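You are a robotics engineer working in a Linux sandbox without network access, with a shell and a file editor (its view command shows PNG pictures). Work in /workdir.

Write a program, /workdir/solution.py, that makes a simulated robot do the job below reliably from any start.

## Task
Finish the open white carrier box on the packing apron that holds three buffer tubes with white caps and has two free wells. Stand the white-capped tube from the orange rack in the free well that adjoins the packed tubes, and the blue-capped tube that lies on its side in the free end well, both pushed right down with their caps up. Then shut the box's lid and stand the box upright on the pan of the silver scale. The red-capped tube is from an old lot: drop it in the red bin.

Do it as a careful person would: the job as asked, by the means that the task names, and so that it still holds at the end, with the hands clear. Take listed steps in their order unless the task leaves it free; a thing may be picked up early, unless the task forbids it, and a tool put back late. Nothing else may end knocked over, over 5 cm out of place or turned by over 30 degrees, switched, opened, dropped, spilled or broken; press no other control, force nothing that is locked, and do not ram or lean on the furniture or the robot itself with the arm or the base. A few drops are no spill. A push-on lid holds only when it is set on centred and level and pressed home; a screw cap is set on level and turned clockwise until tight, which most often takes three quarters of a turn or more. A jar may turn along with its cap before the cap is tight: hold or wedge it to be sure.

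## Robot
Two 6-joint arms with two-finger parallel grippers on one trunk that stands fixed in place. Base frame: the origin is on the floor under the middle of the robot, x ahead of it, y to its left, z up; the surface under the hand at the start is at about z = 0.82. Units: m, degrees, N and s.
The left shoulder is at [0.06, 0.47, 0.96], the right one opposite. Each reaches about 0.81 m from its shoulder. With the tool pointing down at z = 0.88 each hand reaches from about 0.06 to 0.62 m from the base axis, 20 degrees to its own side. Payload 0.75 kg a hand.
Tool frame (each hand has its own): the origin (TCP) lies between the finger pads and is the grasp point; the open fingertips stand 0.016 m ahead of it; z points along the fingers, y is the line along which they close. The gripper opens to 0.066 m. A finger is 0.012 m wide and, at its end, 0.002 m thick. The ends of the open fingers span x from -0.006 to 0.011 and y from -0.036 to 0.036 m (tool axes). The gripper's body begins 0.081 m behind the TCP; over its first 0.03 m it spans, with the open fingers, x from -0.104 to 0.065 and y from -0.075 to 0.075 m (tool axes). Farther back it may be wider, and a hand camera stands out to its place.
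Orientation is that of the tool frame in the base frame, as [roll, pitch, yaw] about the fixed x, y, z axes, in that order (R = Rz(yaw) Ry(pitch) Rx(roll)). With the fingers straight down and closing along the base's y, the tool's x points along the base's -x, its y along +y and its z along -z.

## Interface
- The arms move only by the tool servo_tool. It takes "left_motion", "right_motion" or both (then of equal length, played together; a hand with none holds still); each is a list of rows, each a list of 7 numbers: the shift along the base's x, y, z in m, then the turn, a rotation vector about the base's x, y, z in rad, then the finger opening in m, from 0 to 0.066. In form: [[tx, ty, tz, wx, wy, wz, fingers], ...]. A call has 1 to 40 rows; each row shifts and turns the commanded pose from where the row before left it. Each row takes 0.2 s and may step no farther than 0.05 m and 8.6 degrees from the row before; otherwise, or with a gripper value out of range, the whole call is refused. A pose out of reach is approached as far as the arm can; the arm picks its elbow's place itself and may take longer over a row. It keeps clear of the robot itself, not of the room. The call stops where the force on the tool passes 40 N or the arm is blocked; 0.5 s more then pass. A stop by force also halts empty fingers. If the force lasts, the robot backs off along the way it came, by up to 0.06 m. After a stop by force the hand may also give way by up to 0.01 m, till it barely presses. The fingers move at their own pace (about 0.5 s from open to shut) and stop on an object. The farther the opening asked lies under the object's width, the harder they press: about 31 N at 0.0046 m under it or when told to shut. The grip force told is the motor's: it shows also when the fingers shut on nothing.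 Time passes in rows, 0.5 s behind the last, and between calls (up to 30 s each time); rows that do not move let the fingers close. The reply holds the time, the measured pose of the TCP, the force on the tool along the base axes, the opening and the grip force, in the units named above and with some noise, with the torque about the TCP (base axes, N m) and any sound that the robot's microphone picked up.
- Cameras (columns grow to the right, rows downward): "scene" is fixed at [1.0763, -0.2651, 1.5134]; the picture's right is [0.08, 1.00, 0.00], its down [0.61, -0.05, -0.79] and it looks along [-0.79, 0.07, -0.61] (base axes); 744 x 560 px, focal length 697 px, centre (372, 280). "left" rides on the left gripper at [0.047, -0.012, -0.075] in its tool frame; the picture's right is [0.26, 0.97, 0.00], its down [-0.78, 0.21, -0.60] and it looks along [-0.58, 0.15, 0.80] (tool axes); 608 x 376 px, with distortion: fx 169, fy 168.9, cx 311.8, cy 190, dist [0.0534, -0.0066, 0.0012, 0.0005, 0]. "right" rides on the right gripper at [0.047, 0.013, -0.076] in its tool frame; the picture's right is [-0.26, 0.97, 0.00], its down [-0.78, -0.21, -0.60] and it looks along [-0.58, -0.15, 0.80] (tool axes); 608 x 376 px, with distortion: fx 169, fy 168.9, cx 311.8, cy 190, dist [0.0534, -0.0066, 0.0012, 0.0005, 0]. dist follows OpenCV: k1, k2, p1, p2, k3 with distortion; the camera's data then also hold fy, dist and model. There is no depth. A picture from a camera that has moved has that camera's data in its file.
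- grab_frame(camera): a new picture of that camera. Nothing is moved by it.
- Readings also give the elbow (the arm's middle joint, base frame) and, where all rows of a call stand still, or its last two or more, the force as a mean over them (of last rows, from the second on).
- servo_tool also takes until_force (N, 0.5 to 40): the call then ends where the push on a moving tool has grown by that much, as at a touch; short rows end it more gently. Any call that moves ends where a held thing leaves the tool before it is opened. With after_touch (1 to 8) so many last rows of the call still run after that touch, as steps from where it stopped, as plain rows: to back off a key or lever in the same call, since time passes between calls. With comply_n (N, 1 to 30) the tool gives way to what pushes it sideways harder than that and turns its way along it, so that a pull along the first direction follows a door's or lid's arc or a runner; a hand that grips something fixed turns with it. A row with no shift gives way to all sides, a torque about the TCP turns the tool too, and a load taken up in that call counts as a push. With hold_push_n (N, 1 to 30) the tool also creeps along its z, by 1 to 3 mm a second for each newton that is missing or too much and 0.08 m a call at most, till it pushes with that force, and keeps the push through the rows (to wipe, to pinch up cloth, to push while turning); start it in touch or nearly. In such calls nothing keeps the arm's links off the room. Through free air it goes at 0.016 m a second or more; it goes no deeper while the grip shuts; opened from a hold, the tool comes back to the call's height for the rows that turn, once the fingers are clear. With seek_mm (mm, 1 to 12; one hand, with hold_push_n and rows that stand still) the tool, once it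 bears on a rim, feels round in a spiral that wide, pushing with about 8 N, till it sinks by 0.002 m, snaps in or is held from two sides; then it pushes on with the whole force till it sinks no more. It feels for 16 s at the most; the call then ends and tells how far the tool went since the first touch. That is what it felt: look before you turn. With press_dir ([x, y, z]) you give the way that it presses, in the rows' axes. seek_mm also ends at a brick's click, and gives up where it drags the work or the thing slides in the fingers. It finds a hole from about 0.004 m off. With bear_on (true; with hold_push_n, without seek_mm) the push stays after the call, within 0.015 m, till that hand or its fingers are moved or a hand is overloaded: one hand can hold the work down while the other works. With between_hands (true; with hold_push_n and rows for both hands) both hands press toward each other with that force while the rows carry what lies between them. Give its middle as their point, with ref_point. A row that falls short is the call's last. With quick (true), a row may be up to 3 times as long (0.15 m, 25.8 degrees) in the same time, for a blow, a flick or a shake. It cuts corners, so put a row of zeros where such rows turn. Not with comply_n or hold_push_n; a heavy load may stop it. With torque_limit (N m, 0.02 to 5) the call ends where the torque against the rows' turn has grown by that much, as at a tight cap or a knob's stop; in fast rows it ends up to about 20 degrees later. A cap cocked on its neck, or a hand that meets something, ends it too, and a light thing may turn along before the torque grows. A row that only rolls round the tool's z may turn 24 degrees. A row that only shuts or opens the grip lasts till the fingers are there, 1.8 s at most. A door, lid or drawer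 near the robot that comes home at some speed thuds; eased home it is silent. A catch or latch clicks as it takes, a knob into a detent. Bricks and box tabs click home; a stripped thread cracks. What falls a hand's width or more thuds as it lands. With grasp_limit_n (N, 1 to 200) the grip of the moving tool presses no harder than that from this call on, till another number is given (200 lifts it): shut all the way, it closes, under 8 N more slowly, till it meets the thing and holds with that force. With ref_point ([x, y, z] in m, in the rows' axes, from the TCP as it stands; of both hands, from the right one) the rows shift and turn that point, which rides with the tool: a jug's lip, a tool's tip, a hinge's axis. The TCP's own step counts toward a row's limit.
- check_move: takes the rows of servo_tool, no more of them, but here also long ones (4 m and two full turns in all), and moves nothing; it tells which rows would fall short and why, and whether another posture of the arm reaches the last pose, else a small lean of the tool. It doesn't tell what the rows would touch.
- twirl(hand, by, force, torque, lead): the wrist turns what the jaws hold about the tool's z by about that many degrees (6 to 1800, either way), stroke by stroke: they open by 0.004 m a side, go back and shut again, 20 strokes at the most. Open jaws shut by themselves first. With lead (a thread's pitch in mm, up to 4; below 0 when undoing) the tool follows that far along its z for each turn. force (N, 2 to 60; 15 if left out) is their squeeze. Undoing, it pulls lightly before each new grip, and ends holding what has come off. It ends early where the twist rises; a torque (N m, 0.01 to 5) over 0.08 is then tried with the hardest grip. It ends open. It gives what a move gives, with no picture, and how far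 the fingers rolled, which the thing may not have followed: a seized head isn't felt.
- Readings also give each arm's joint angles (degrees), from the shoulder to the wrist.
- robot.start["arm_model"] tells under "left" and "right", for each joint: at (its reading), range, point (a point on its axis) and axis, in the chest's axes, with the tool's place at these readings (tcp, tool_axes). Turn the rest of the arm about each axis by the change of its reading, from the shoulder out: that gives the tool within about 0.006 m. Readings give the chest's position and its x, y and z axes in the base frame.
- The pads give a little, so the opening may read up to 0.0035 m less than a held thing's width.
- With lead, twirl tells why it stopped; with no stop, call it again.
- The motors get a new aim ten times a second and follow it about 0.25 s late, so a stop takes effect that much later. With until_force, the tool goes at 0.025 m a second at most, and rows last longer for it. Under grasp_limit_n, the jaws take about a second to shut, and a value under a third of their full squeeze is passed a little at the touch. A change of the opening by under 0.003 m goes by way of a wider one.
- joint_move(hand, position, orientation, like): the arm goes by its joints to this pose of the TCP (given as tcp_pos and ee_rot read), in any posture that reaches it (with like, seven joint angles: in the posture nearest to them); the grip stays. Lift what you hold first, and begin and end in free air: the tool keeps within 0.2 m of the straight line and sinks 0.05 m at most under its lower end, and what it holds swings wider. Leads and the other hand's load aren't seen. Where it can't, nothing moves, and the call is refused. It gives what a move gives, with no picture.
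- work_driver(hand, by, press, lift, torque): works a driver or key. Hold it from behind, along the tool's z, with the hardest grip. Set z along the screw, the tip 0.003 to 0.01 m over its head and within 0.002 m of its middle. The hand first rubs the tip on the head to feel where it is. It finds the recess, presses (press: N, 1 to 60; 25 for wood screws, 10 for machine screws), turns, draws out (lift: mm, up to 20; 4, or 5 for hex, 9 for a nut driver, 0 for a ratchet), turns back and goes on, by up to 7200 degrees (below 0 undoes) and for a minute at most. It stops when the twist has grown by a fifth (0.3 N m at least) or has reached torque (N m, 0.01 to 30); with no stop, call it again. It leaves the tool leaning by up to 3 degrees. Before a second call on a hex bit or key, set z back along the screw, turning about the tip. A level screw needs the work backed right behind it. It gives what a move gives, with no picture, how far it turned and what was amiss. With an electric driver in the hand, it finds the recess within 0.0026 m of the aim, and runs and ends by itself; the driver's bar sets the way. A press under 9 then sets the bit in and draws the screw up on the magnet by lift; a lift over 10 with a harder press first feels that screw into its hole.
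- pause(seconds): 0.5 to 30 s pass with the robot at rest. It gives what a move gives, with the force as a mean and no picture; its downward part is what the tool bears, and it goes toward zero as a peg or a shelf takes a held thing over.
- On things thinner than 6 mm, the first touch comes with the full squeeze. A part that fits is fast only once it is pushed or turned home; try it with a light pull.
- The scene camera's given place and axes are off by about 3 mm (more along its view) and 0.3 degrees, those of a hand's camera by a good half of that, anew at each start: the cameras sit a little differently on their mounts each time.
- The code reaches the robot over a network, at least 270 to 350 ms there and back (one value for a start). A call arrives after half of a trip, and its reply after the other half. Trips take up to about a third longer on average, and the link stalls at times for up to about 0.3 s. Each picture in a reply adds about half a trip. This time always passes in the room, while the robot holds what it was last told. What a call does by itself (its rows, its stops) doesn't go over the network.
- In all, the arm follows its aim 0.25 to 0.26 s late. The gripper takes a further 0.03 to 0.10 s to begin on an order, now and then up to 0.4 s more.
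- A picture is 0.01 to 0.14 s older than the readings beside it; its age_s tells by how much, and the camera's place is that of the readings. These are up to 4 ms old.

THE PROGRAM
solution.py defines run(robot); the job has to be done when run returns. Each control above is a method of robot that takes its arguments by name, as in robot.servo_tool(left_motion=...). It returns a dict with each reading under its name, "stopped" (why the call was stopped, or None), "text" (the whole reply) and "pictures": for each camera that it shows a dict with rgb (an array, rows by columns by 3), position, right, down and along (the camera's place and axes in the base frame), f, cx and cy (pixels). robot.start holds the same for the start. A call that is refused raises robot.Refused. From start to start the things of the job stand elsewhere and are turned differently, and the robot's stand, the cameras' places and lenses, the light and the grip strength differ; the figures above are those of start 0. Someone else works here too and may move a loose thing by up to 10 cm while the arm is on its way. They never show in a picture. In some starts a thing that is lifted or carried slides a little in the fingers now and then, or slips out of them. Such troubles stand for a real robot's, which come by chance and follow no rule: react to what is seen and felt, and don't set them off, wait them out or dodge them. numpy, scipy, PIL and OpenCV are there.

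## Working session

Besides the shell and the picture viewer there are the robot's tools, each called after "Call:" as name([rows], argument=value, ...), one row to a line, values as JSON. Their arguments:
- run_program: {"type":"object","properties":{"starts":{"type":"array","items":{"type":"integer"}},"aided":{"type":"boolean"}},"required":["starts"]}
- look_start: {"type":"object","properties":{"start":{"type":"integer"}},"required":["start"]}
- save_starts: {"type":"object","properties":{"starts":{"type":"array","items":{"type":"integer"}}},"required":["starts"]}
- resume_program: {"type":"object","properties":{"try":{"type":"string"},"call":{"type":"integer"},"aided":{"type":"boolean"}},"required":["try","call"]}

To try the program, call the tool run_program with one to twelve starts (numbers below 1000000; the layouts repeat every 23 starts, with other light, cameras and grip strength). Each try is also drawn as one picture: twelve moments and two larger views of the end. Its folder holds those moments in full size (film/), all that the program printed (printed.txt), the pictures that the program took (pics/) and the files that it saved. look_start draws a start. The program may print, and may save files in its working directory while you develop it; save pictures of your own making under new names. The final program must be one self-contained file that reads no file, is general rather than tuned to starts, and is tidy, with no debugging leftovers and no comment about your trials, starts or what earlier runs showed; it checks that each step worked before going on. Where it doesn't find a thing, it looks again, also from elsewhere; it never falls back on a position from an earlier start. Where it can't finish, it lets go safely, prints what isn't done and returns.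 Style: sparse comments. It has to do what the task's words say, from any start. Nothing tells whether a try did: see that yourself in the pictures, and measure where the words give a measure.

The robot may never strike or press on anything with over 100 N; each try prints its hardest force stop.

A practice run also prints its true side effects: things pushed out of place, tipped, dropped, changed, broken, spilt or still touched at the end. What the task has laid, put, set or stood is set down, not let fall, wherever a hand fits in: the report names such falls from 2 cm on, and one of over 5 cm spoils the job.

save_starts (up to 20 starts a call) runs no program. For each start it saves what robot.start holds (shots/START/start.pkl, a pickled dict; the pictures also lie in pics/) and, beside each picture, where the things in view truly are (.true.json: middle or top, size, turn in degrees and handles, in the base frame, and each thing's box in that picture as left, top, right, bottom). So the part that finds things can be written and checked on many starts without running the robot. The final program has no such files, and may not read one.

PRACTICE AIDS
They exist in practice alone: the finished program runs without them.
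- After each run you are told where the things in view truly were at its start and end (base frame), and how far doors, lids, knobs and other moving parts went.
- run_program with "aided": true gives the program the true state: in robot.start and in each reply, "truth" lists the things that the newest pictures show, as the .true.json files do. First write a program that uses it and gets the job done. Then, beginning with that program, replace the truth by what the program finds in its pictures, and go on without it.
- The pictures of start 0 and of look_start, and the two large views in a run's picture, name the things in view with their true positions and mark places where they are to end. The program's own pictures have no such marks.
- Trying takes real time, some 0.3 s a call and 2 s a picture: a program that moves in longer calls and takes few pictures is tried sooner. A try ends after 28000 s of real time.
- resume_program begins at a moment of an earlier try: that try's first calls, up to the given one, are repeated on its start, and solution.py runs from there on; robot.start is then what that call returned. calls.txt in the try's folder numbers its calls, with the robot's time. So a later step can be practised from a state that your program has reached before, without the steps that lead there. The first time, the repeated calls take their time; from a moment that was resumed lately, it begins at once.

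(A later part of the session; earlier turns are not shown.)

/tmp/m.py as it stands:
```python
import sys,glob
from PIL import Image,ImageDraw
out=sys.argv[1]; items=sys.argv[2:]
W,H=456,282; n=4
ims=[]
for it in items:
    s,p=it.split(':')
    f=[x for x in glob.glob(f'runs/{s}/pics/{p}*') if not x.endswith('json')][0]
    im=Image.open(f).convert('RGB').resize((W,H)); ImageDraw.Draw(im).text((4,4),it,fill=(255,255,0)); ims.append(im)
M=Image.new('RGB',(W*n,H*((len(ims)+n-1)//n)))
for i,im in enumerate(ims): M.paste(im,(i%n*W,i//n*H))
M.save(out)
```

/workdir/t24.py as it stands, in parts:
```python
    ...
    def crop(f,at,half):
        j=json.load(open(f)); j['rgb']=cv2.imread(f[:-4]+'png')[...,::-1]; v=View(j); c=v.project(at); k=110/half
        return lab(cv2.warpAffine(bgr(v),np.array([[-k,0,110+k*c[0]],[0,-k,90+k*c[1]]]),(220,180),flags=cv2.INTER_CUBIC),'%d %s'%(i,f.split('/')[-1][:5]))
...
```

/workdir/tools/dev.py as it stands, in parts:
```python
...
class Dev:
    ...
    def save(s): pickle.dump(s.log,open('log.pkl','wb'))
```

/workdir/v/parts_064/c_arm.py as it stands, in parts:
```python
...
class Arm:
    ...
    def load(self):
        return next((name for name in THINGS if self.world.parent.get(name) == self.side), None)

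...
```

Call:
run_program(starts=[188,189,190,191,192,193,194,195,196,197,198])

```text
start 188: the program ran to its end; ended at 432 s after 184 calls; force stops 0; side effects: none; picture: runs/065_start188/film.png
truly, at the start (base frame, m): packed small tube middle [0.636, -0.062, 0.846], turned -90.0 degrees; fourth well of the carrier box in dial pocket 3 top [0.4, 0.115, 0.822], turned -90.0 degrees; loose small tube middle [0.433, -0.023, 0.826], turned 0.0 degrees; last well of the carrier box in dial pocket 3 top [0.4, 0.1, 0.822], turned -90.0 degrees; box lid middle [0.417, 0.13, 0.883], turned to 120.0 degrees (shut 0.0, open 115.0); carrier box middle [0.4, 0.13, 0.845], turned -90.0 degrees; check scale pan top [0.368, -0.13, 0.838], turned -90.0 degrees; red-capped old-lot tube middle [0.53, -0.281, 0.83], turned -101.0 degrees; reject bin middle [0.368, -0.348, 0.855], turned -4.0 degrees; check scale tare button middle [0.292, -0.175, 0.839], slid to -0.0 (shut 0.0, open 0.002); check scale middle [0.35, -0.13, 0.829], turned -90.0 degrees; packed small tube middle [0.4, 0.13, 0.845], turned -16.0 degrees; packed small tube middle [0.4, 0.145, 0.845], turned -53.0 degrees; packed small tube middle [0.4, 0.16, 0.845], turned -90.0 degrees; steel tray middle [0.535, -0.285, 0.828], turned -95.0 degrees; box lid middle [0.567, 0.05, 0.889], turned to 120.0 degrees (shut 0.0, open 115.0)
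truly, at the end (base frame, m): fourth well of the carrier box in dial pocket 3 top [0.372, -0.146, 0.84], turned -79.0 degrees; last well of the carrier box in dial pocket 3 top [0.375, -0.161, 0.84], turned -79.0 degrees; box lid middle [0.367, -0.132, 0.889], turned to -0.0 degrees (shut 0.0, open 115.0); carrier box middle [0.369, -0.131, 0.863], turned -79.0 degrees; check scale pan top [0.368, -0.13, 0.838], turned -90.0 degrees; red-capped old-lot tube middle [0.37, -0.361, 0.83], turned 176.0 degrees; reject bin middle [0.368, -0.348, 0.855], turned -4.0 degrees; print button middle [0.513, -0.515, 0.9], slid to -0.0 (shut 0.0, open 0.004); check scale tare button middle [0.292, -0.175, 0.839], slid to -0.0 (shut 0.0, open 0.002); label printer middle [0.551, -0.485, 0.857], turned -90.0 degrees; printer lid middle [0.591, -0.485, 0.902], turned to -0.0 degrees (shut 0.0, open 105.0)
truly, parts that move: box lid turns from 0 (shut) to 115 (open) degrees: 120 at the start, 120 to 120.1 on the way, 120.1 at the end; check scale tare button slides from 0 (shut) to 2 (open) mm: -0 at the start, -0 to -0 on the way, -0 at the end; box lid turns from 0 (shut) to 115 (open) degrees: 120 at the start, 120 to 120 on the way, 120 at the end; print button slides from 0 (shut) to 4 (open) mm: -0 at the start, -0 to -0 on the way, -0 at the end; check button slides from 0 (shut) to 4 (open) mm: -0 at the start, -0 to -0 on the way, -0 at the end; top drawer slides from 0 (shut) to 340 (open) mm: 0 at the start, 0 to 0 on the way, 0 at the end; box lid turns from 0 (shut) to 115 (open) degrees: 120 at the start, -0 to 120.1 on the way, -0 at the end; reset button slides from 0 (shut) to 4 (open) mm: -0 at the start, -0 to -0 on the way, -0 at the end

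start 189: the program ran to its end; ended at 409 s after 173 calls; force stops 0; side effects: none; picture: runs/065_start189/film.png
truly, at the start (base frame, m): packed small tube middle [0.636, -0.062, 0.846], turned -90.0 degrees; fourth well of the carrier box in dial pocket 3 top [0.4, 0.115, 0.822], turned -90.0 degrees; loose small tube middle [0.433, -0.023, 0.826], turned 0.0 degrees; last well of the carrier box in dial pocket 3 top [0.4, 0.1, 0.822], turned -90.0 degrees; box lid middle [0.417, 0.13, 0.883], turned to 120.0 degrees (shut 0.0, open 115.0); carrier box middle [0.4, 0.13, 0.845], turned -90.0 degrees; check scale pan top [0.368, -0.13, 0.838], turned -90.0 degrees; red-capped old-lot tube middle [0.53, -0.281, 0.83], turned -101.0 degrees; reject bin middle [0.274, -0.382, 0.855], turned 9.0 degrees; check scale tare button middle [0.292, -0.175, 0.839], slid to -0.0 (shut 0.0, open 0.002); check scale middle [0.35, -0.13, 0.829], turned -90.0 degrees; packed small tube middle [0.4, 0.13, 0.845], turned -16.0 degrees; packed small tube middle [0.4, 0.145, 0.845], turned -53.0 degrees; packed small tube middle [0.4, 0.16, 0.845], turned -90.0 degrees; box lid middle [0.567, 0.05, 0.889], turned to 120.0 degrees (shut 0.0, open 115.0); carrier box middle [0.55, 0.05, 0.851], turned -90.0 degrees
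truly, at the end (base frame, m): fourth well of the carrier box in dial pocket 3 top [0.372, -0.147, 0.84], turned -81.0 degrees; last well of the carrier box in dial pocket 3 top [0.374, -0.162, 0.84], turned -81.0 degrees; box lid middle [0.367, -0.133, 0.889], turned to -0.0 degrees (shut 0.0, open 115.0); carrier box middle [0.369, -0.133, 0.863], turned -81.0 degrees; check scale pan top [0.368, -0.13, 0.838], turned -90.0 degrees; red-capped old-lot tube middle [0.244, -0.383, 0.83], turned -178.0 degrees; reject bin middle [0.274, -0.382, 0.855], turned 9.0 degrees; print button middle [0.513, -0.515, 0.9], slid to -0.0 (shut 0.0, open 0.004); check scale tare button middle [0.292, -0.175, 0.839], slid to -0.0 (shut 0.0, open 0.002); printer lid middle [0.591, -0.485, 0.902], turned to -0.0 degrees (shut 0.0, open 105.0); label printer middle [0.551, -0.485, 0.857], turned -90.0 degrees
truly, parts that move: box lid turns from 0 (shut) to 115 (open) degrees: 120 at the start, 120 to 120 on the way, 120 at the end; check scale tare button slides from 0 (shut) to 2 (open) mm: -0 at the start, -0 to -0 on the way, -0 at the end; box lid turns from 0 (shut) to 115 (open) degrees: 120 at the start, 120 to 120 on the way, 120 at the end; top drawer slides from 0 (shut) to 340 (open) mm: 0 at the start, 0 to 0 on the way, 0 at the end; print button slides from 0 (shut) to 4 (open) mm: -0 at the start, -0 to -0 on the way, -0 at the end; box lid turns from 0 (shut) to 115 (open) degrees: 120 at the start, -0 to 120.1 on the way, -0 at the end; reset button slides from 0 (shut) to 4 (open) mm: -0 at the start, -0 to -0 on the way, -0 at the end; emergency stop button slides from 0 (shut) to 7 (open) mm: 0 at the start, 0 to 0 on the way, 0 at the end

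start 190: the program ran to its end; ended at 389 s after 172 calls; force stops 0; side effects: none; picture: runs/065_start190/film.png
truly, at the start (base frame, m): packed small tube middle [0.636, -0.062, 0.846], turned -90.0 degrees; fourth well of the carrier box in dial pocket 3 top [0.4, 0.115, 0.822], turned -90.0 degrees; loose small tube middle [0.433, -0.023, 0.826], turned 0.0 degrees; last well of the carrier box in dial pocket 3 top [0.4, 0.1, 0.822], turned -90.0 degrees; box lid middle [0.417, 0.13, 0.883], turned to 120.0 degrees (shut 0.0, open 115.0); carrier box middle [0.4, 0.13, 0.845], turned -90.0 degrees; check scale pan top [0.368, -0.13, 0.838], turned -90.0 degrees; red-capped old-lot tube middle [0.53, -0.281, 0.83], turned -101.0 degrees; reject bin middle [0.301, -0.421, 0.855], turned 95.0 degrees; check scale tare button middle [0.292, -0.175, 0.839], slid to -0.0 (shut 0.0, open 0.002); check scale middle [0.35, -0.13, 0.829], turned -90.0 degrees; packed small tube middle [0.4, 0.13, 0.845], turned -16.0 degrees; packed small tube middle [0.4, 0.145, 0.845], turned -53.0 degrees; packed small tube middle [0.4, 0.16, 0.845], turned -90.0 degrees; steel tray middle [0.535, -0.285, 0.828], turned -95.0 degrees; box lid middle [0.567, 0.05, 0.889], turned to 120.0 degrees (shut 0.0, open 115.0)
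truly, at the end (base frame, m): fourth well of the carrier box in dial pocket 3 top [0.371, -0.147, 0.84], turned -80.0 degrees; last well of the carrier box in dial pocket 3 top [0.373, -0.162, 0.84], turned -80.0 degrees; box lid middle [0.366, -0.133, 0.889], turned to -0.0 degrees (shut 0.0, open 115.0); carrier box middle [0.368, -0.132, 0.863], turned -80.0 degrees; check scale pan top [0.368, -0.13, 0.838], turned -90.0 degrees; red-capped old-lot tube middle [0.286, -0.425, 0.83], turned -77.0 degrees; reject bin middle [0.301, -0.421, 0.855], turned 95.0 degrees; print button middle [0.513, -0.515, 0.9], slid to -0.0 (shut 0.0, open 0.004); check button middle [0.546, 0.449, 0.895], slid to -0.0 (shut 0.0, open 0.004); index button middle [0.546, 0.513, 0.895], slid to -0.0 (shut 0.0, open 0.004); reset button middle [0.546, 0.577, 0.895], slid to -0.0 (shut 0.0, open 0.004); emergency stop button middle [0.55, 0.641, 0.916], slid to 0.0 (shut 0.0, open 0.007); check scale tare button middle [0.292, -0.175, 0.839], slid to -0.0 (shut 0.0, open 0.002); printer lid middle [0.591, -0.485, 0.902], turned to -0.0 degrees (shut 0.0, open 105.0); label printer middle [0.551, -0.485, 0.857], turned -90.0 degrees
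truly, parts that move: box lid turns from 0 (shut) to 115 (open) degrees: 120 at the start, 120 to 120 on the way, 120 at the end; check scale tare button slides from 0 (shut) to 2 (open) mm: -0 at the start, -0 to -0 on the way, -0 at the end; box lid turns from 0 (shut) to 115 (open) degrees: 120 at the start, 120 to 120 on the way, 120 at the end; print button slides from 0 (shut) to 4 (open) mm: -0 at the start, -0 to -0 on the way, -0 at the end; check button slides from 0 (shut) to 4 (open) mm: -0 at the start, -0 to -0 on the way, -0 at the end; top drawer slides from 0 (shut) to 340 (open) mm: 0 at the start, 0 to 0 on the way, 0 at the end; box lid turns from 0 (shut) to 115 (open) degrees: 120 at the start, -0 to 120 on the way, -0 at the end; index button slides from 0 (shut) to 4 (open) mm: -0 at the start, -0 to -0 on the way, -0 at the end

start 191: the program ran to its end; ended at 405 s after 177 calls; force stops 0; side effects: none; picture: runs/065_start191/film.png
truly, at the start (base frame, m): packed small tube middle [0.636, -0.062, 0.846], turned -90.0 degrees; fourth well of the carrier box in dial pocket 3 top [0.4, 0.115, 0.822], turned -90.0 degrees; loose small tube middle [0.433, -0.023, 0.826], turned 0.0 degrees; last well of the carrier box in dial pocket 3 top [0.4, 0.1, 0.822], turned -90.0 degrees; box lid middle [0.417, 0.13, 0.883], turned to 120.0 degrees (shut 0.0, open 115.0); carrier box middle [0.4, 0.13, 0.845], turned -90.0 degrees; check scale pan top [0.368, -0.13, 0.838], turned -90.0 degrees; red-capped old-lot tube middle [0.53, -0.281, 0.83], turned -101.0 degrees; reject bin middle [0.273, -0.382, 0.855], turned 59.0 degrees; packed small tube middle [0.4, 0.13, 0.845], turned -16.0 degrees; packed small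 tube middle [0.4, 0.145, 0.845], turned -53.0 degrees; packed small tube middle [0.4, 0.16, 0.845], turned -90.0 degrees; shipping carton left flap middle [0.462, -0.919, 0.904], turned to 7.0 degrees (shut -90.0, open 60.0); shipping carton front flap middle [0.415, -0.997, 0.909], turned to 6.0 degrees (shut -90.0, open 60.0); print button middle [0.513, -0.515, 0.9], slid to -0.0 (shut 0.0, open 0.004); label printer plug middle [0.602, -0.677, 0.872], turned -90.0 degrees
truly, at the end (base frame, m): fourth well of the carrier box in dial pocket 3 top [0.367, -0.143, 0.84], turned -83.0 degrees; last well of the carrier box in dial pocket 3 top [0.369, -0.158, 0.84], turned -83.0 degrees; box lid middle [0.363, -0.129, 0.889], turned to -0.0 degrees (shut 0.0, open 115.0); carrier box middle [0.365, -0.128, 0.863], turned -83.0 degrees; check scale pan top [0.368, -0.13, 0.838], turned -90.0 degrees; red-capped old-lot tube middle [0.259, -0.379, 0.83], turned -120.0 degrees; reject bin middle [0.273, -0.382, 0.855], turned 59.0 degrees; print button middle [0.513, -0.515, 0.9], slid to -0.0 (shut 0.0, open 0.004); index button middle [0.546, 0.513, 0.895], slid to -0.0 (shut 0.0, open 0.004); check button middle [0.546, 0.449, 0.895], slid to -0.0 (shut 0.0, open 0.004); reset button middle [0.546, 0.577, 0.895], slid to -0.0 (shut 0.0, open 0.004); emergency stop button middle [0.55, 0.641, 0.916], slid to 0.0 (shut 0.0, open 0.007); check scale tare button middle [0.292, -0.175, 0.839], slid to -0.0 (shut 0.0, open 0.002); printer lid middle [0.591, -0.485, 0.902], turned to -0.0 degrees (shut 0.0, open 105.0); label printer middle [0.551, -0.485, 0.857], turned -90.0 degrees
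truly, parts that move: box lid turns from 0 (shut) to 115 (open) degrees: 120 at the start, -0 to 120.1 on the way, -0 at the end; shipping carton left flap turns from -90 (shut) to 60 (open) degrees: 7 at the start, 7 to 7 on the way, 7 at the end; shipping carton front flap turns from -90 (shut) to 60 (open) degrees: 6 at the start, 6 to 6 on the way, 6 at the end; print button slides from 0 (shut) to 4 (open) mm: -0 at the start, -0 to -0 on the way, -0 at the end; box lid turns from 0 (shut) to 115 (open) degrees: 120 at the start, 120 to 120 on the way, 120 at the end; box lid turns from 0 (shut) to 115 (open) degrees: 120 at the start, 120 to 120 on the way, 120 at the end; check scale tare button slides from 0 (shut) to 2 (open) mm: -0 at the start, -0 to -0 on the way, -0 at the end; top drawer slides from 0 (shut) to 340 (open) mm: 0 at the start, 0 to 0 on the way, 0 at the end

start 192: the program ran to its end; ended at 417 s after 181 calls; force stops 0; side effects: none; picture: runs/065_start192/film.png
truly, at the start (base frame, m): packed small tube middle [0.636, -0.112, 0.846], turned -90.0 degrees; fourth well of the carrier box in dial pocket 3 top [0.4, 0.065, 0.822], turned -90.0 degrees; loose small tube middle [0.433, -0.073, 0.826], turned 0.0 degrees; last well of the carrier box in dial pocket 3 top [0.4, 0.05, 0.822], turned -90.0 degrees; box lid middle [0.417, 0.08, 0.883], turned to 120.0 degrees (shut 0.0, open 115.0); carrier box middle [0.4, 0.08, 0.845], turned -90.0 degrees; check scale pan top [0.368, -0.18, 0.838], turned -90.0 degrees; red-capped old-lot tube middle [0.53, -0.331, 0.83], turned -101.0 degrees; reject bin middle [0.283, -0.355, 0.855], turned -67.0 degrees; packed small tube middle [0.4, 0.095, 0.845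], turned -53.0 degrees; packed small tube middle [0.4, 0.08, 0.845], turned -16.0 degrees; packed small tube middle [0.4, 0.11, 0.845], turned -90.0 degrees; check scale tare button middle [0.292, -0.225, 0.839], slid to -0.0 (shut 0.0, open 0.002); check scale middle [0.35, -0.18, 0.829], turned -90.0 degrees; box lid middle [0.567, 0.0, 0.889], turned to 120.0 degrees (shut 0.0, open 115.0); carrier box middle [0.55, 0.0, 0.851], turned -90.0 degrees
truly, at the end (base frame, m): fourth well of the carrier box in dial pocket 3 top [0.37, -0.164, 0.84], turned 90.0 degrees; last well of the carrier box in dial pocket 3 top [0.37, -0.149, 0.84], turned 90.0 degrees; box lid middle [0.372, -0.179, 0.889], turned to -0.0 degrees (shut 0.0, open 115.0); carrier box middle [0.37, -0.179, 0.863], turned 90.0 degrees; check scale pan top [0.368, -0.18, 0.838], turned -90.0 degrees; red-capped old-lot tube middle [0.277, -0.363, 0.83], turned -60.0 degrees; reject bin middle [0.283, -0.355, 0.855], turned -67.0 degrees; print button middle [0.513, -0.565, 0.9], slid to -0.0 (shut 0.0, open 0.004); check scale tare button middle [0.292, -0.225, 0.839], slid to -0.0 (shut 0.0, open 0.002); emergency stop button middle [0.55, 0.591, 0.916], slid to 0.0 (shut 0.0, open 0.007); printer lid middle [0.591, -0.535, 0.902], turned to -0.0 degrees (shut 0.0, open 105.0); label printer middle [0.551, -0.535, 0.857], turned -90.0 degrees; check scale middle [0.35, -0.18, 0.829], turned -90.0 degrees
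truly, parts that move: box lid turns from 0 (shut) to 115 (open) degrees: 120 at the start, 120 to 120.1 on the way, 120.1 at the end; check scale tare button slides from 0 (shut) to 2 (open) mm: -0 at the start, -0 to -0 on the way, -0 at the end; box lid turns from 0 (shut) to 115 (open) degrees: 120 at the start, 120 to 120 on the way, 120 at the end; print button slides from 0 (shut) to 4 (open) mm: -0 at the start, -0 to -0 on the way, -0 at the end; index button slides from 0 (shut) to 4 (open) mm: -0 at the start, -0 to -0 on the way, -0 at the end; check button slides from 0 (shut) to 4 (open) mm: -0 at the start, -0 to -0 on the way, -0 at the end; box lid turns from 0 (shut) to 115 (open) degrees: 120 at the start, -0 to 120.1 on the way, -0 at the end; reset button slides from 0 (shut) to 4 (open) mm: -0 at the start, -0 to -0 on the way, -0 at the end

start 193: the program ran to its end; ended at 416 s after 176 calls; force stops 0; side effects: none; picture: runs/065_start193/film.png
truly, at the start (base frame, m): packed small tube middle [0.636, -0.062, 0.846], turned -90.0 degrees; fourth well of the carrier box in dial pocket 3 top [0.4, 0.115, 0.822], turned -90.0 degrees; loose small tube middle [0.433, -0.023, 0.826], turned 0.0 degrees; last well of the carrier box in dial pocket 3 top [0.4, 0.1, 0.822], turned -90.0 degrees; box lid middle [0.417, 0.13, 0.883], turned to 120.0 degrees (shut 0.0, open 115.0); carrier box middle [0.4, 0.13, 0.845], turned -90.0 degrees; check scale pan top [0.368, -0.13, 0.838], turned -90.0 degrees; red-capped old-lot tube middle [0.53, -0.281, 0.83], turned -101.0 degrees; reject bin middle [0.316, -0.396, 0.855], turned -27.0 degrees; check scale tare button middle [0.292, -0.175, 0.839], slid to -0.0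 (shut 0.0, open 0.002); check scale middle [0.35, -0.13, 0.829], turned -90.0 degrees; packed small tube middle [0.4, 0.13, 0.845], turned -16.0 degrees; packed small tube middle [0.4, 0.145, 0.845], turned -53.0 degrees; packed small tube middle [0.4, 0.16, 0.845], turned -90.0 degrees; steel tray middle [0.535, -0.285, 0.828], turned -95.0 degrees; box lid middle [0.567, 0.05, 0.889], turned to 120.0 degrees (shut 0.0, open 115.0)
truly, at the end (base frame, m): fourth well of the carrier box in dial pocket 3 top [0.369, -0.144, 0.84], turned -80.0 degrees; last well of the carrier box in dial pocket 3 top [0.372, -0.159, 0.84], turned -80.0 degrees; box lid middle [0.365, -0.13, 0.889], turned to -0.0 degrees (shut 0.0, open 115.0); carrier box middle [0.367, -0.129, 0.863], turned -80.0 degrees; check scale pan top [0.368, -0.13, 0.838], turned -90.0 degrees; red-capped old-lot tube middle [0.28, -0.404, 0.83], turned -19.0 degrees; reject bin middle [0.316, -0.396, 0.855], turned -27.0 degrees; print button middle [0.513, -0.515, 0.9], slid to -0.0 (shut 0.0, open 0.004); check button middle [0.546, 0.449, 0.895], slid to -0.0 (shut 0.0, open 0.004); index button middle [0.546, 0.513, 0.895], slid to -0.0 (shut 0.0, open 0.004); reset button middle [0.546, 0.577, 0.895], slid to -0.0 (shut 0.0, open 0.004); emergency stop button middle [0.55, 0.641, 0.916], slid to 0.0 (shut 0.0, open 0.007); check scale tare button middle [0.292, -0.175, 0.839], slid to -0.0 (shut 0.0, open 0.002); printer lid middle [0.591, -0.485, 0.902], turned to -0.0 degrees (shut 0.0, open 105.0); label printer middle [0.551, -0.485, 0.857], turned -90.0 degrees
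truly, parts that move: box lid turns from 0 (shut) to 115 (open) degrees: 120 at the start, 120 to 120.1 on the way, 120.1 at the end; check scale tare button slides from 0 (shut) to 2 (open) mm: -0 at the start, -0 to -0 on the way, -0 at the end; box lid turns from 0 (shut) to 115 (open) degrees: 120 at the start, 120 to 120 on the way, 120 at the end; print button slides from 0 (shut) to 4 (open) mm: -0 at the start, -0 to -0 on the way, -0 at the end; check button slides from 0 (shut) to 4 (open) mm: -0 at the start, -0 to -0 on the way, -0 at the end; top drawer slides from 0 (shut) to 340 (open) mm: 0 at the start, 0 to 0 on the way, 0 at the end; box lid turns from 0 (shut) to 115 (open) degrees: 120 at the start, -0 to 120.1 on the way, -0 at the end; index button slides from 0 (shut) to 4 (open) mm: -0 at the start, -0 to -0 on the way, -0 at the end

start 194: the program ran to its end; ended at 395 s after 169 calls; force stops 0; side effects: none; picture: runs/065_start194/film.png
truly, at the start (base frame, m): packed small tube middle [0.636, -0.062, 0.846], turned -90.0 degrees; fourth well of the carrier box in dial pocket 3 top [0.4, 0.115, 0.822], turned -90.0 degrees; loose small tube middle [0.433, -0.023, 0.826], turned 0.0 degrees; last well of the carrier box in dial pocket 3 top [0.4, 0.1, 0.822], turned -90.0 degrees; box lid middle [0.417, 0.13, 0.883], turned to 120.0 degrees (shut 0.0, open 115.0); carrier box middle [0.4, 0.13, 0.845], turned -90.0 degrees; check scale pan top [0.368, -0.13, 0.838], turned -90.0 degrees; red-capped old-lot tube middle [0.53, -0.281, 0.83], turned -101.0 degrees; reject bin middle [0.309, -0.387, 0.855], turned 147.0 degrees; packed small tube middle [0.4, 0.13, 0.845], turned -16.0 degrees; packed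 small tube middle [0.4, 0.145, 0.845], turned -53.0 degrees; packed small tube middle [0.4, 0.16, 0.845], turned -90.0 degrees; check scale tare button middle [0.292, -0.175, 0.839], slid to -0.0 (shut 0.0, open 0.002); check scale middle [0.35, -0.13, 0.829], turned -90.0 degrees; box lid middle [0.567, 0.05, 0.889], turned to 120.0 degrees (shut 0.0, open 115.0); carrier box middle [0.55, 0.05, 0.851], turned -90.0 degrees
truly, at the end (base frame, m): fourth well of the carrier box in dial pocket 3 top [0.369, -0.147, 0.84], turned -81.0 degrees; last well of the carrier box in dial pocket 3 top [0.372, -0.162, 0.84], turned -81.0 degrees; box lid middle [0.365, -0.133, 0.889], turned to -0.0 degrees (shut 0.0, open 115.0); carrier box middle [0.367, -0.132, 0.863], turned -81.0 degrees; check scale pan top [0.368, -0.13, 0.838], turned -90.0 degrees; red-capped old-lot tube middle [0.286, -0.409, 0.83], turned 146.0 degrees; reject bin middle [0.309, -0.387, 0.855], turned 147.0 degrees; print button middle [0.513, -0.515, 0.9], slid to -0.0 (shut 0.0, open 0.004); index button middle [0.546, 0.513, 0.895], slid to -0.0 (shut 0.0, open 0.004); check button middle [0.546, 0.448, 0.895], slid to -0.0 (shut 0.0, open 0.004); reset button middle [0.546, 0.577, 0.895], slid to -0.0 (shut 0.0, open 0.004); emergency stop button middle [0.55, 0.641, 0.916], slid to 0.0 (shut 0.0, open 0.007); check scale tare button middle [0.292, -0.175, 0.839], slid to -0.0 (shut 0.0, open 0.002); label printer middle [0.551, -0.485, 0.857], turned -90.0 degrees; printer lid middle [0.591, -0.485, 0.902], turned to -0.0 degrees (shut 0.0, open 105.0)
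truly, parts that move: box lid turns from 0 (shut) to 115 (open) degrees: 120 at the start, 120 to 120 on the way, 120 at the end; check scale tare button slides from 0 (shut) to 2 (open) mm: -0 at the start, -0 to -0 on the way, -0 at the end; box lid turns from 0 (shut) to 115 (open) degrees: 120 at the start, 120 to 120 on the way, 120 at the end; print button slides from 0 (shut) to 4 (open) mm: -0 at the start, -0 to -0 on the way, -0 at the end; top drawer slides from 0 (shut) to 340 (open) mm: 0 at the start, 0 to 0 on the way, 0 at the end; box lid turns from 0 (shut) to 115 (open) degrees: 120 at the start, -0 to 120.1 on the way, -0 at the end; check button slides from 0 (shut) to 4 (open) mm: -0 at the start, -0 to -0 on the way, -0 at the end; emergency stop button slides from 0 (shut) to 7 (open) mm: 0 at the start, 0 to 0 on the way, 0 at the end

start 195: the program ran to its end; ended at 405 s after 173 calls; force stops 0; side effects: none; picture: runs/065_start195/film.png
truly, at the start (base frame, m): packed small tube middle [0.636, -0.062, 0.846], turned -90.0 degrees; fourth well of the carrier box in dial pocket 3 top [0.4, 0.115, 0.822], turned -90.0 degrees; loose small tube middle [0.433, -0.023, 0.826], turned 0.0 degrees; last well of the carrier box in dial pocket 3 top [0.4, 0.1, 0.822], turned -90.0 degrees; box lid middle [0.417, 0.13, 0.883], turned to 120.0 degrees (shut 0.0, open 115.0); carrier box middle [0.4, 0.13, 0.845], turned -90.0 degrees; check scale pan top [0.368, -0.13, 0.838], turned -90.0 degrees; red-capped old-lot tube middle [0.53, -0.281, 0.83], turned -101.0 degrees; reject bin middle [0.363, -0.379, 0.855], turned -75.0 degrees; packed small tube middle [0.4, 0.13, 0.845], turned -16.0 degrees; packed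 small tube middle [0.4, 0.145, 0.845], turned -53.0 degrees; packed small tube middle [0.4, 0.16, 0.845], turned -90.0 degrees; check scale tare button middle [0.292, -0.175, 0.839], slid to -0.0 (shut 0.0, open 0.002); check scale middle [0.35, -0.13, 0.829], turned -90.0 degrees; box lid middle [0.567, 0.05, 0.889], turned to 120.0 degrees (shut 0.0, open 115.0); carrier box middle [0.55, 0.05, 0.851], turned -90.0 degrees
truly, at the end (base frame, m): fourth well of the carrier box in dial pocket 3 top [0.37, -0.149, 0.84], turned -80.0 degrees; last well of the carrier box in dial pocket 3 top [0.373, -0.163, 0.84], turned -80.0 degrees; box lid middle [0.365, -0.134, 0.889], turned to -0.0 degrees (shut 0.0, open 115.0); carrier box middle [0.368, -0.134, 0.863], turned -80.0 degrees; check scale pan top [0.368, -0.13, 0.838], turned -90.0 degrees; red-capped old-lot tube middle [0.361, -0.38, 0.83], turned -20.0 degrees; reject bin middle [0.363, -0.379, 0.855], turned -75.0 degrees; print button middle [0.513, -0.515, 0.9], slid to -0.0 (shut 0.0, open 0.004); check button middle [0.546, 0.449, 0.895], slid to -0.0 (shut 0.0, open 0.004); index button middle [0.546, 0.513, 0.895], slid to -0.0 (shut 0.0, open 0.004); reset button middle [0.546, 0.577, 0.895], slid to -0.0 (shut 0.0, open 0.004); emergency stop button middle [0.55, 0.641, 0.916], slid to 0.0 (shut 0.0, open 0.007); check scale tare button middle [0.292, -0.175, 0.839], slid to -0.0 (shut 0.0, open 0.002); printer lid middle [0.591, -0.485, 0.902], turned to -0.0 degrees (shut 0.0, open 105.0); label printer middle [0.551, -0.485, 0.857], turned -90.0 degrees
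truly, parts that move: box lid turns from 0 (shut) to 115 (open) degrees: 120 at the start, 120 to 120 on the way, 120 at the end; check scale tare button slides from 0 (shut) to 2 (open) mm: -0 at the start, -0 to -0 on the way, -0 at the end; box lid turns from 0 (shut) to 115 (open) degrees: 120 at the start, 120 to 120 on the way, 120 at the end; check button slides from 0 (shut) to 4 (open) mm: -0 at the start, -0 to -0 on the way, -0 at the end; top drawer slides from 0 (shut) to 340 (open) mm: 0 at the start, 0 to 0 on the way, 0 at the end; box lid turns from 0 (shut) to 115 (open) degrees: 120 at the start, -0 to 120.1 on the way, -0 at the end; print button slides from 0 (shut) to 4 (open) mm: -0 at the start, -0 to -0 on the way, -0 at the end; index button slides from 0 (shut) to 4 (open) mm: -0 at the start, -0 to -0 on the way, -0 at the end

start 196: the program ran to its end; ended at 480 s after 201 calls; force stops 0; side effects: none; picture: runs/065_start196/film.png
truly, at the start (base frame, m): packed small tube middle [0.636, -0.062, 0.846], turned -90.0 degrees; fourth well of the carrier box in dial pocket 3 top [0.4, 0.115, 0.822], turned -90.0 degrees; loose small tube middle [0.433, -0.023, 0.826], turned 0.0 degrees; last well of the carrier box in dial pocket 3 top [0.4, 0.1, 0.822], turned -90.0 degrees; box lid middle [0.417, 0.13, 0.883], turned to 120.0 degrees (shut 0.0, open 115.0); carrier box middle [0.4, 0.13, 0.845], turned -90.0 degrees; check scale pan top [0.368, -0.13, 0.838], turned -90.0 degrees; red-capped old-lot tube middle [0.53, -0.281, 0.83], turned -101.0 degrees; reject bin middle [0.33, -0.304, 0.855], turned 10.0 degrees; packed small tube middle [0.4, 0.13, 0.845], turned -16.0 degrees; packed small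 tube middle [0.4, 0.145, 0.845], turned -53.0 degrees; packed small tube middle [0.4, 0.16, 0.845], turned -90.0 degrees; shipping carton left flap middle [0.462, -0.919, 0.904], turned to 7.0 degrees (shut -90.0, open 60.0); print button middle [0.513, -0.515, 0.9], slid to -0.0 (shut 0.0, open 0.004); shipping carton front flap middle [0.414, -0.997, 0.909], turned to 6.0 degrees (shut -90.0, open 60.0); check scale middle [0.35, -0.13, 0.829], turned -90.0 degrees
truly, at the end (base frame, m): fourth well of the carrier box in dial pocket 3 top [0.37, -0.145, 0.84], turned -81.0 degrees; last well of the carrier box in dial pocket 3 top [0.372, -0.16, 0.84], turned -81.0 degrees; box lid middle [0.365, -0.13, 0.889], turned to -0.0 degrees (shut 0.0, open 115.0); carrier box middle [0.367, -0.13, 0.863], turned -81.0 degrees; check scale pan top [0.368, -0.13, 0.838], turned -90.0 degrees; red-capped old-lot tube middle [0.329, -0.292, 0.83], turned -167.0 degrees; reject bin middle [0.33, -0.304, 0.855], turned 10.0 degrees; print button middle [0.513, -0.515, 0.9], slid to -0.0 (shut 0.0, open 0.004); index button middle [0.546, 0.513, 0.895], slid to -0.0 (shut 0.0, open 0.004); check button middle [0.546, 0.448, 0.895], slid to -0.0 (shut 0.0, open 0.004); reset button middle [0.546, 0.577, 0.895], slid to -0.0 (shut 0.0, open 0.004); emergency stop button middle [0.55, 0.641, 0.916], slid to 0.0 (shut 0.0, open 0.007); check scale tare button middle [0.292, -0.175, 0.839], slid to -0.0 (shut 0.0, open 0.002); printer lid middle [0.591, -0.485, 0.902], turned to -0.0 degrees (shut 0.0, open 105.0); label printer middle [0.551, -0.485, 0.857], turned -90.0 degrees
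truly, parts that move: box lid turns from 0 (shut) to 115 (open) degrees: 120 at the start, -0 to 120 on the way, -0 at the end; shipping carton left flap turns from -90 (shut) to 60 (open) degrees: 7 at the start, 7 to 7 on the way, 7 at the end; print button slides from 0 (shut) to 4 (open) mm: -0 at the start, -0 to -0 on the way, -0 at the end; shipping carton front flap turns from -90 (shut) to 60 (open) degrees: 6 at the start, 6 to 6 on the way, 6 at the end; shipping carton back flap turns from -90 (shut) to 60 (open) degrees: 4 at the start, 4 to 4 on the way, 4 at the end; printer lid turns from 0 (shut) to 105 (open) degrees: -0 at the start, -0 to -0 on the way, -0 at the end; check scale tare button slides from 0 (shut) to 2 (open) mm: -0 at the start, -0 to -0 on the way, -0 at the end; index button slides from 0 (shut) to 4 (open) mm: -0 at the start, -0 to -0 on the way, -0 at the end

start 197: the program ran to its end; ended at 403 s after 169 calls; force stops 0; side effects: none; picture: runs/065_start197/film.png
truly, at the start (base frame, m): packed small tube middle [0.636, -0.112, 0.846], turned -90.0 degrees; fourth well of the carrier box in dial pocket 3 top [0.4, 0.065, 0.822], turned -90.0 degrees; loose small tube middle [0.433, -0.073, 0.826], turned 0.0 degrees; last well of the carrier box in dial pocket 3 top [0.4, 0.05, 0.822], turned -90.0 degrees; box lid middle [0.417, 0.08, 0.883], turned to 120.0 degrees (shut 0.0, open 115.0); carrier box middle [0.4, 0.08, 0.845], turned -90.0 degrees; check scale pan top [0.368, -0.18, 0.838], turned -90.0 degrees; red-capped old-lot tube middle [0.53, -0.331, 0.83], turned -101.0 degrees; reject bin middle [0.299, -0.353, 0.855], turned -76.0 degrees; check scale tare button middle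 [0.292, -0.225, 0.839], slid to -0.0 (shut 0.0, open 0.002); check scale middle [0.35, -0.18, 0.829], turned -90.0 degrees; packed small tube middle [0.4, 0.095, 0.845], turned -53.0 degrees; packed small tube middle [0.4, 0.11, 0.845], turned -90.0 degrees; packed small tube middle [0.4, 0.08, 0.845], turned -16.0 degrees; box lid middle [0.567, 0.0, 0.889], turned to 120.0 degrees (shut 0.0, open 115.0); steel tray middle [0.535, -0.335, 0.828], turned -95.0 degrees
truly, at the end (base frame, m): fourth well of the carrier box in dial pocket 3 top [0.369, -0.163, 0.84], turned 90.0 degrees; last well of the carrier box in dial pocket 3 top [0.369, -0.148, 0.84], turned 90.0 degrees; box lid middle [0.371, -0.178, 0.889], turned to -0.0 degrees (shut 0.0, open 115.0); carrier box middle [0.368, -0.178, 0.863], turned 90.0 degrees; check scale pan top [0.368, -0.18, 0.838], turned -90.0 degrees; red-capped old-lot tube middle [0.283, -0.357, 0.83], turned -76.0 degrees; reject bin middle [0.299, -0.353, 0.855], turned -76.0 degrees; print button middle [0.513, -0.565, 0.9], slid to -0.0 (shut 0.0, open 0.004); check scale tare button middle [0.292, -0.225, 0.839], slid to -0.0 (shut 0.0, open 0.002); emergency stop button middle [0.55, 0.591, 0.916], slid to 0.0 (shut 0.0, open 0.007); label printer middle [0.551, -0.535, 0.857], turned -90.0 degrees; printer lid middle [0.591, -0.535, 0.902], turned to -0.0 degrees (shut 0.0, open 105.0); check scale middle [0.35, -0.18, 0.829], turned -90.0 degrees; steel tray middle [0.533, -0.343, 0.828], turned -95.0 degrees
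truly, parts that move: box lid turns from 0 (shut) to 115 (open) degrees: 120 at the start, 120 to 120 on the way, 120 at the end; check scale tare button slides from 0 (shut) to 2 (open) mm: -0 at the start, -0 to -0 on the way, -0 at the end; box lid turns from 0 (shut) to 115 (open) degrees: 120 at the start, 120 to 120 on the way, 120 at the end; print button slides from 0 (shut) to 4 (open) mm: -0 at the start, -0 to -0 on the way, -0 at the end; box lid turns from 0 (shut) to 115 (open) degrees: 120 at the start, -0 to 120.1 on the way, -0 at the end; reset button slides from 0 (shut) to 4 (open) mm: -0 at the start, -0 to -0 on the way, -0 at the end; emergency stop button slides from 0 (shut) to 7 (open) mm: 0 at the start, 0 to 0 on the way, 0 at the end; printer lid turns from 0 (shut) to 105 (open) degrees: -0 at the start, -0 to -0 on the way, -0 at the end

start 198: the program ran to its end; ended at 445 s after 189 calls; force stops 0; side effects: none; picture: runs/065_start198/film.png
truly, at the start (base frame, m): packed small tube middle [0.636, -0.162, 0.846], turned -90.0 degrees; fourth well of the carrier box in dial pocket 3 top [0.4, 0.015, 0.822], turned -90.0 degrees; loose small tube middle [0.433, -0.123, 0.826], turned 0.0 degrees; last well of the carrier box in dial pocket 3 top [0.4, 0.0, 0.822], turned -90.0 degrees; box lid middle [0.417, 0.03, 0.883], turned to 120.0 degrees (shut 0.0, open 115.0); carrier box middle [0.4, 0.03, 0.845], turned -90.0 degrees; check scale pan top [0.368, -0.23, 0.838], turned -90.0 degrees; red-capped old-lot tube middle [0.53, -0.381, 0.83], turned -101.0 degrees; reject bin middle [0.288, -0.538, 0.855], turned 138.0 degrees; check scale tare button middle [0.292, -0.275, 0.839], slid to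 -0.0 (shut 0.0, open 0.002); packed small tube middle [0.4, 0.045, 0.845], turned -53.0 degrees; packed small tube middle [0.4, 0.06, 0.845], turned -90.0 degrees; packed small tube middle [0.4, 0.03, 0.845], turned -16.0 degrees; check scale middle [0.35, -0.23, 0.829], turned -90.0 degrees; box lid middle [0.567, -0.05, 0.889], turned to 120.0 degrees (shut 0.0, open 115.0); steel tray middle [0.535, -0.385, 0.828], turned -95.0 degrees
truly, at the end (base frame, m): fourth well of the carrier box in dial pocket 3 top [0.369, -0.216, 0.84], turned 90.0 degrees; last well of the carrier box in dial pocket 3 top [0.369, -0.201, 0.84], turned 90.0 degrees; box lid middle [0.371, -0.231, 0.889], turned to -0.0 degrees (shut 0.0, open 115.0); carrier box middle [0.369, -0.231, 0.863], turned 90.0 degrees; check scale pan top [0.368, -0.23, 0.838], turned -90.0 degrees; red-capped old-lot tube middle [0.279, -0.549, 0.83], turned 132.0 degrees; reject bin middle [0.288, -0.538, 0.855], turned 138.0 degrees; check scale tare button middle [0.292, -0.275, 0.839], slid to -0.0 (shut 0.0, open 0.002); emergency stop button middle [0.55, 0.541, 0.916], slid to 0.0 (shut 0.0, open 0.007); print button middle [0.513, -0.615, 0.9], slid to -0.0 (shut 0.0, open 0.004); reset button middle [0.546, 0.477, 0.895], slid to -0.0 (shut 0.0, open 0.004); check scale middle [0.35, -0.23, 0.829], turned -90.0 degrees; check button middle [0.546, 0.349, 0.895], slid to -0.0 (shut 0.0, open 0.004); printer lid middle [0.591, -0.585, 0.902], turned to -0.0 degrees (shut 0.0, open 105.0); label printer middle [0.551, -0.585, 0.857], turned -90.0 degrees; steel tray middle [0.537, -0.382, 0.828], turned -95.0 degrees
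truly, parts that move: box lid turns from 0 (shut) to 115 (open) degrees: 120 at the start, 120 to 120 on the way, 120 at the end; check scale tare button slides from 0 (shut) to 2 (open) mm: -0 at the start, -0 to -0 on the way, -0 at the end; box lid turns from 0 (shut) to 115 (open) degrees: 120 at the start, 120 to 120 on the way, 120 at the end; box lid turns from 0 (shut) to 115 (open) degrees: 120 at the start, -0 to 120.1 on the way, -0 at the end; print button slides from 0 (shut) to 4 (open) mm: -0 at the start, -0 to -0 on the way, -0 at the end; emergency stop button slides from 0 (shut) to 7 (open) mm: 0 at the start, 0 to 0 on the way, 0 at the end; reset button slides from 0 (shut) to 4 (open) mm: -0 at the start, -0 to -0 on the way, -0 at the end; check button slides from 0 (shut) to 4 (open) mm: -0 at the start, -0 to -0 on the way, -0 at the end
```

```bash
cd /workdir; wc -c runs/065*/printed.txt | tail -1; cat > /tmp/s.py <<'E'
import glob,json,os,re
import numpy as np
from PIL import Image,ImageDraw
ys={192:.08,197:.08,198:.03}
tiles=[]
for d in sorted(glob.glob('runs/065_*')):
    s=int(d.split('start')[1])
    fs=sorted(f for f in glob.glob(d+'/pics/*') if not f.endswith('json'))
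    names=[os.path.basename(f).split('.')[0] for f in fs]
    print(s,' '.join(n.replace('_left','L').replace('_right','R').replace('_scene','S') for n in names[3:]))
    nums=[int(n[:3]) for n in names]
    last=max(i for i in range(4,len(fs)) if nums[i]==nums[i-1]+1 and 'scene' not in names[i] and 'scene' not in names[i-1])
    for k in (1,3):
        f=fs[last+k]; j=json.load(open(re.sub(r'\.\w+$','.json',f)))
        p=np.array([.4,ys.get(s,.13),.865])-np.array(j['position'])
        c=np.array([p@np.array(j['right']),p@np.array(j['down'])])/(p@np.array(j['along']))*169+[j['cx'],j['cy']]
        r=62 if k==1 else 85
        im=Image.open(f).convert('RGB').crop((int(c[0]-r),int(c[1]-r),int(c[0]+r),int(c[1]+r))).resize((300,300),Image.LANCZOS)
        ImageDraw.Draw(im).text((4,4),f'{s} {names[last+k]}',fill=(255,0,0)); tiles.append(im)
M=Image.new('RGB',(1800,1200))
for i,im in enumerate(tiles): M.paste(im,(i%6*300,i//6*300))
M.save('v/seat065.png')
E
python /tmp/s.py || cat runs/065_start188/pics/000_left.json
```

```text
0 total
188 004L 007L 010L 015R 017R 020R 023R 032R 035R 037R 040L 042L 043R 046L 047R 049L 050R 055L 056R 061L 062R 071L 074S 077R 079R 082R 084R 090R 093R 095R 098L 100L 101R 103L 104R 107L 108R 115L 116R 120L 121R 130L 132L 135L 137L 155L 157L 164L 167L 169L 179L 180S 185L 188S 190R 192R 194R 197S 199R 201R 203R 205R 211R 213R 214S 218R
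189 004L 007L 010L 015R 017R 020R 023R 028R 031R 033R 036L 038L 039R 042L 043R 045L 046R 051L 052R 057L 058R 068L 071S 074R 076R 079R 081R 087R 090R 092R 095L 097L 098R 100L 101R 104L 105R 110L 111R 116L 117R 126L 128L 130L 132L 154L 156L 163L 166L 168L 176L 177S 182L 185S 187R 189R 191R 193R 199R 201R 202S 206R
190 004L 007L 010L 015R 017R 020R 023R 029R 032R 034R 037L 039L 040R 043L 044R 046L 047R 051L 052R 057L 058R 067L 070S 073R 075R 078R 080R 086R 089R 091R 094L 096L 097R 099L 100R 103L 104R 107L 108R 113L 114R 122L 125L 127L 129L 147L 150L 158L 160L 162L 173L 174S 179L 182S 184R 186R 188R 190R 196R 198R 199S 203R
191 004L 007L 012R 014R 017R 020R 025R 028R 030R 033L 035L 036R 039L 040R 042L 043R 051L 052R 059L 060R 065L 066R 075L 078S 081R 083R 086R 088R 095R 098R 100R 103L 105L 106R 108L 109R 112L 113R 117L 118R 123L 124R 133L 135L 137L 139L 159L 161L 168L 170L 173L 180L 181S 186L 189S 191R 193R 195R 197R 203R 205R 206S 210R
192 004L 007L 010L 015R 017R 020R 022R 027R 030R 032R 035L 037L 038R 041L 042R 044L 045R 053L 054R 059L 060R 069L 072S 075R 077R 080R 082R 088R 091R 093R 096L 098L 099R 101L 102R 105L 106R 113L 114R 117L 118R 123L 124R 132L 134L 137L 139L 158L 160L 167L 171R 173R 183R 184S 189R 191S 193R 195R 197R 199R 206R 208R 209S 213R
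193 004L 007L 010L 015R 017R 020R 023R 028R 031R 033R 036L 038L 039R 042L 043R 045L 046R 054L 055R 060L 061R 070L 073S 076R 078R 081R 083R 090R 093R 095R 098L 100L 101R 103L 104R 107L 108R 113L 114R 119L 120R 129L 131L 133L 135L 154L 156L 165L 167L 170L 178L 180S 185L 188S 190R 192R 194R 196R 202R 204R 205S 209R
194 004L 007L 012R 014R 017R 020R 025R 028R 030R 033L 035L 036R 039L 040R 042L 043R 051L 052R 057L 058R 067L 070S 073R 075R 078R 080R 086R 089R 091R 094L 096L 097R 099L 100R 103L 104R 107L 108R 113L 114R 122L 125L 127L 129L 147L 150L 158L 160L 162L 169L 170S 175L 178S 180R 182R 184R 186R 193R 195R 196S 200R
195 004L 007L 010L 015R 017R 020R 023R 028R 031R 033R 036L 038L 039R 042L 043R 045L 046R 050L 051R 056L 057R 067L 070S 073R 075R 078R 080R 089R 092R 094R 097L 099L 100R 102L 103R 106L 107R 112L 113R 118L 119R 128L 130L 132L 134L 153L 155L 162L 164L 166L 175L 176S 181L 184S 186R 188R 190R 192R 198R 200R 201S 205R
196 005R 008S 011L 016R 019R 024L 029R 031R 034R 037R 042R 045R 047R 050L 052L 053R 056L 057R 059L 060R 068L 069R 075L 076R 078L 079R 084L 085R 094L 097S 099R 102R 104R 106R 113R 115R 118R 120L 122L 123R 126L 127R 129L 130R 137L 138R 143L 144R 149L 150R 158L 160L 162L 165L 185L 187L 196L 198L 200L 207L 208S 213L 215S 217R 219R 221R 223R 230R 232R 233S 237R
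197 004L 007L 012R 014R 017R 019R 024R 028R 030R 033L 035L 036R 039L 040R 042L 043R 047L 049R 054L 055R 063L 066S 069R 072R 074R 076R 084R 086R 089R 091L 094L 095R 097L 098R 100L 101R 109L 110R 114L 115R 124L 127L 129L 131L 149L 152L 159L 162R 165R 173R 174S 179R 181S 183R 185R 187R 189R 195R 197R 198S 202R
198 004L 007L 012R 015R 017R 020R 026R 029R 031R 034L 036L 037R 040L 041R 043L 044R 052L 053R 058L 059R 067L 070S 073R 075R 078R 080R 089R 091R 094R 096L 099L 100R 102L 103R 105L 106R 114L 115R 118L 119R 125L 126R 131L 132R 140L 142L 145L 147L 166L 168L 178L 182R 185R 193R 194S 199R 201S 203R 205R 207R 209R 216R 218R 219S 223R
```

View /workdir/v/seat065.png

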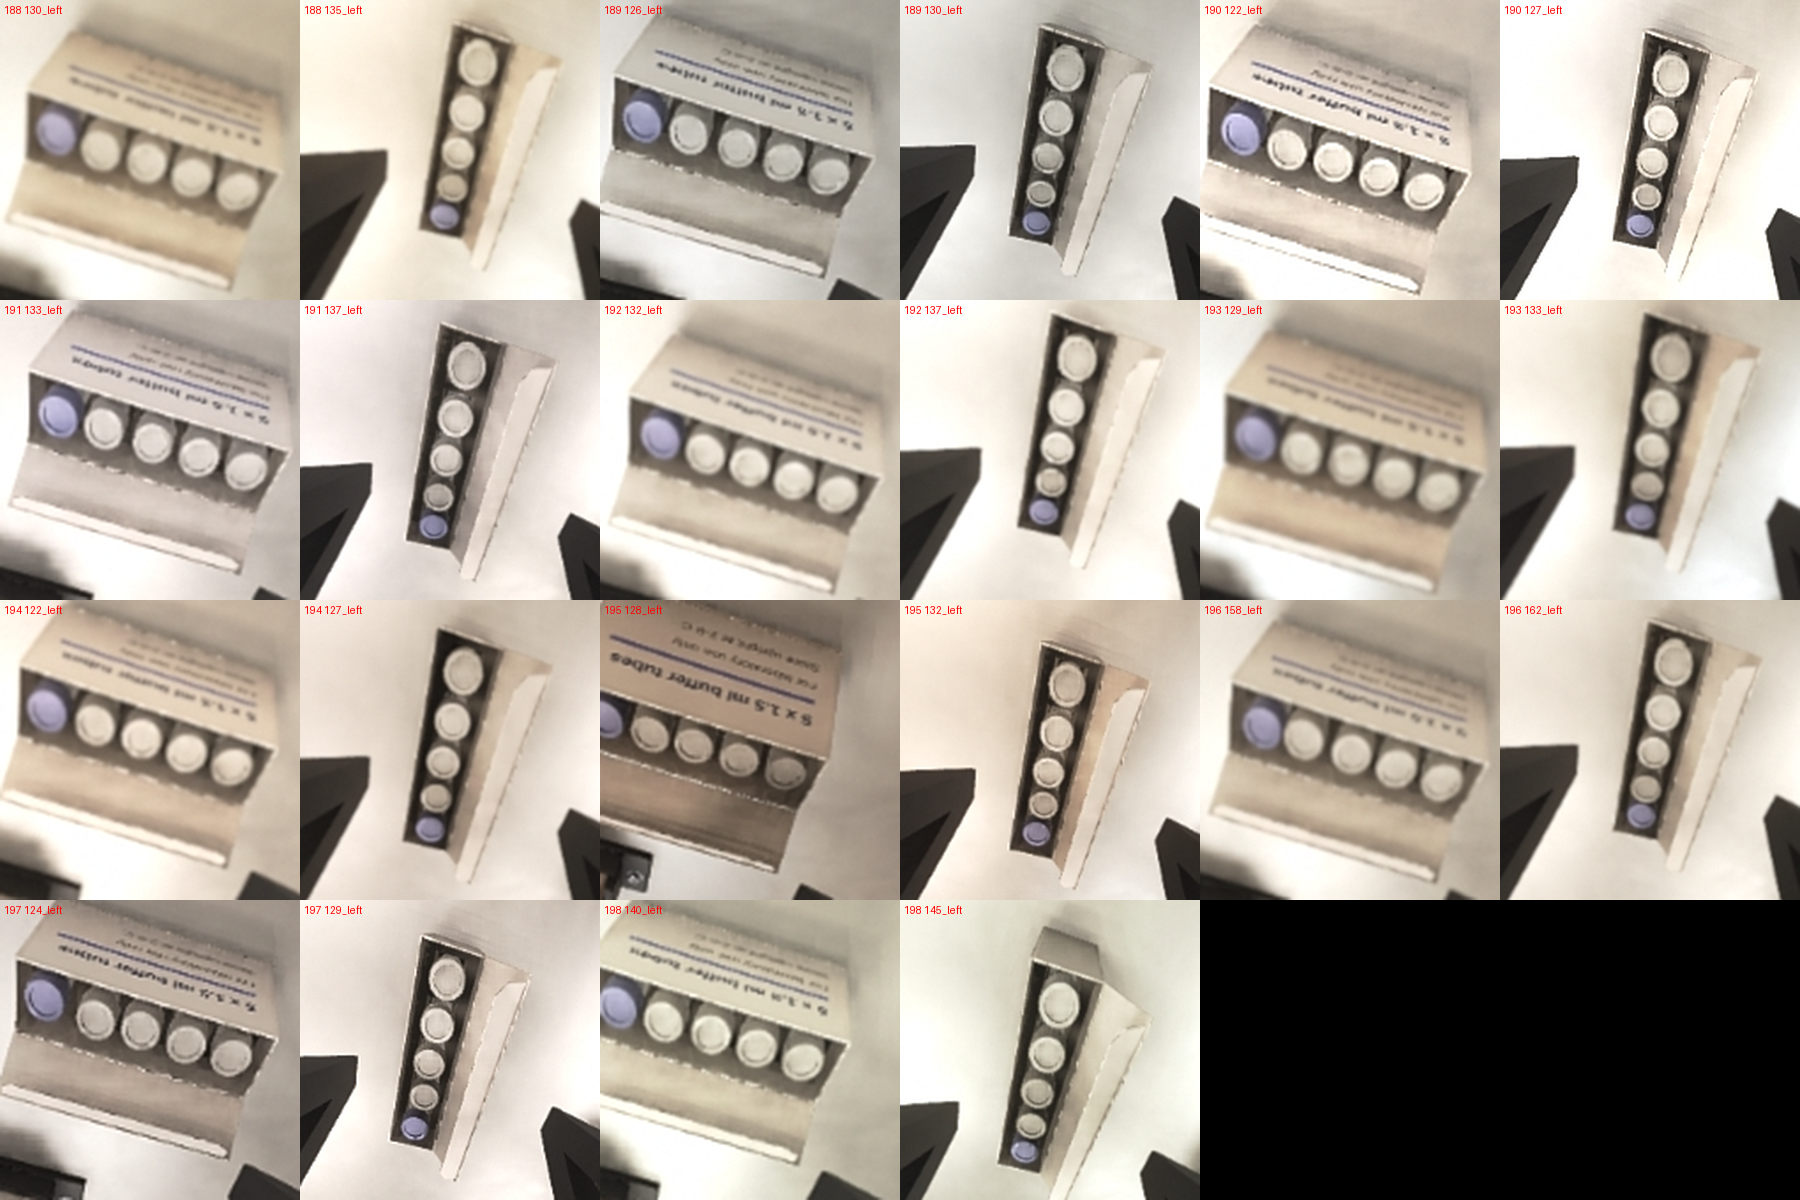

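```bash
cd /workdir; python /tmp/m.py v/c065.png $(for p in 188 190 192 194 197 199 211 218; do echo 065_start188:$p; done) $(for p in 000_scene 005 008 011 016 019 024 029; do echo 065_start196:$p; done)
```

```text
(no output)
```

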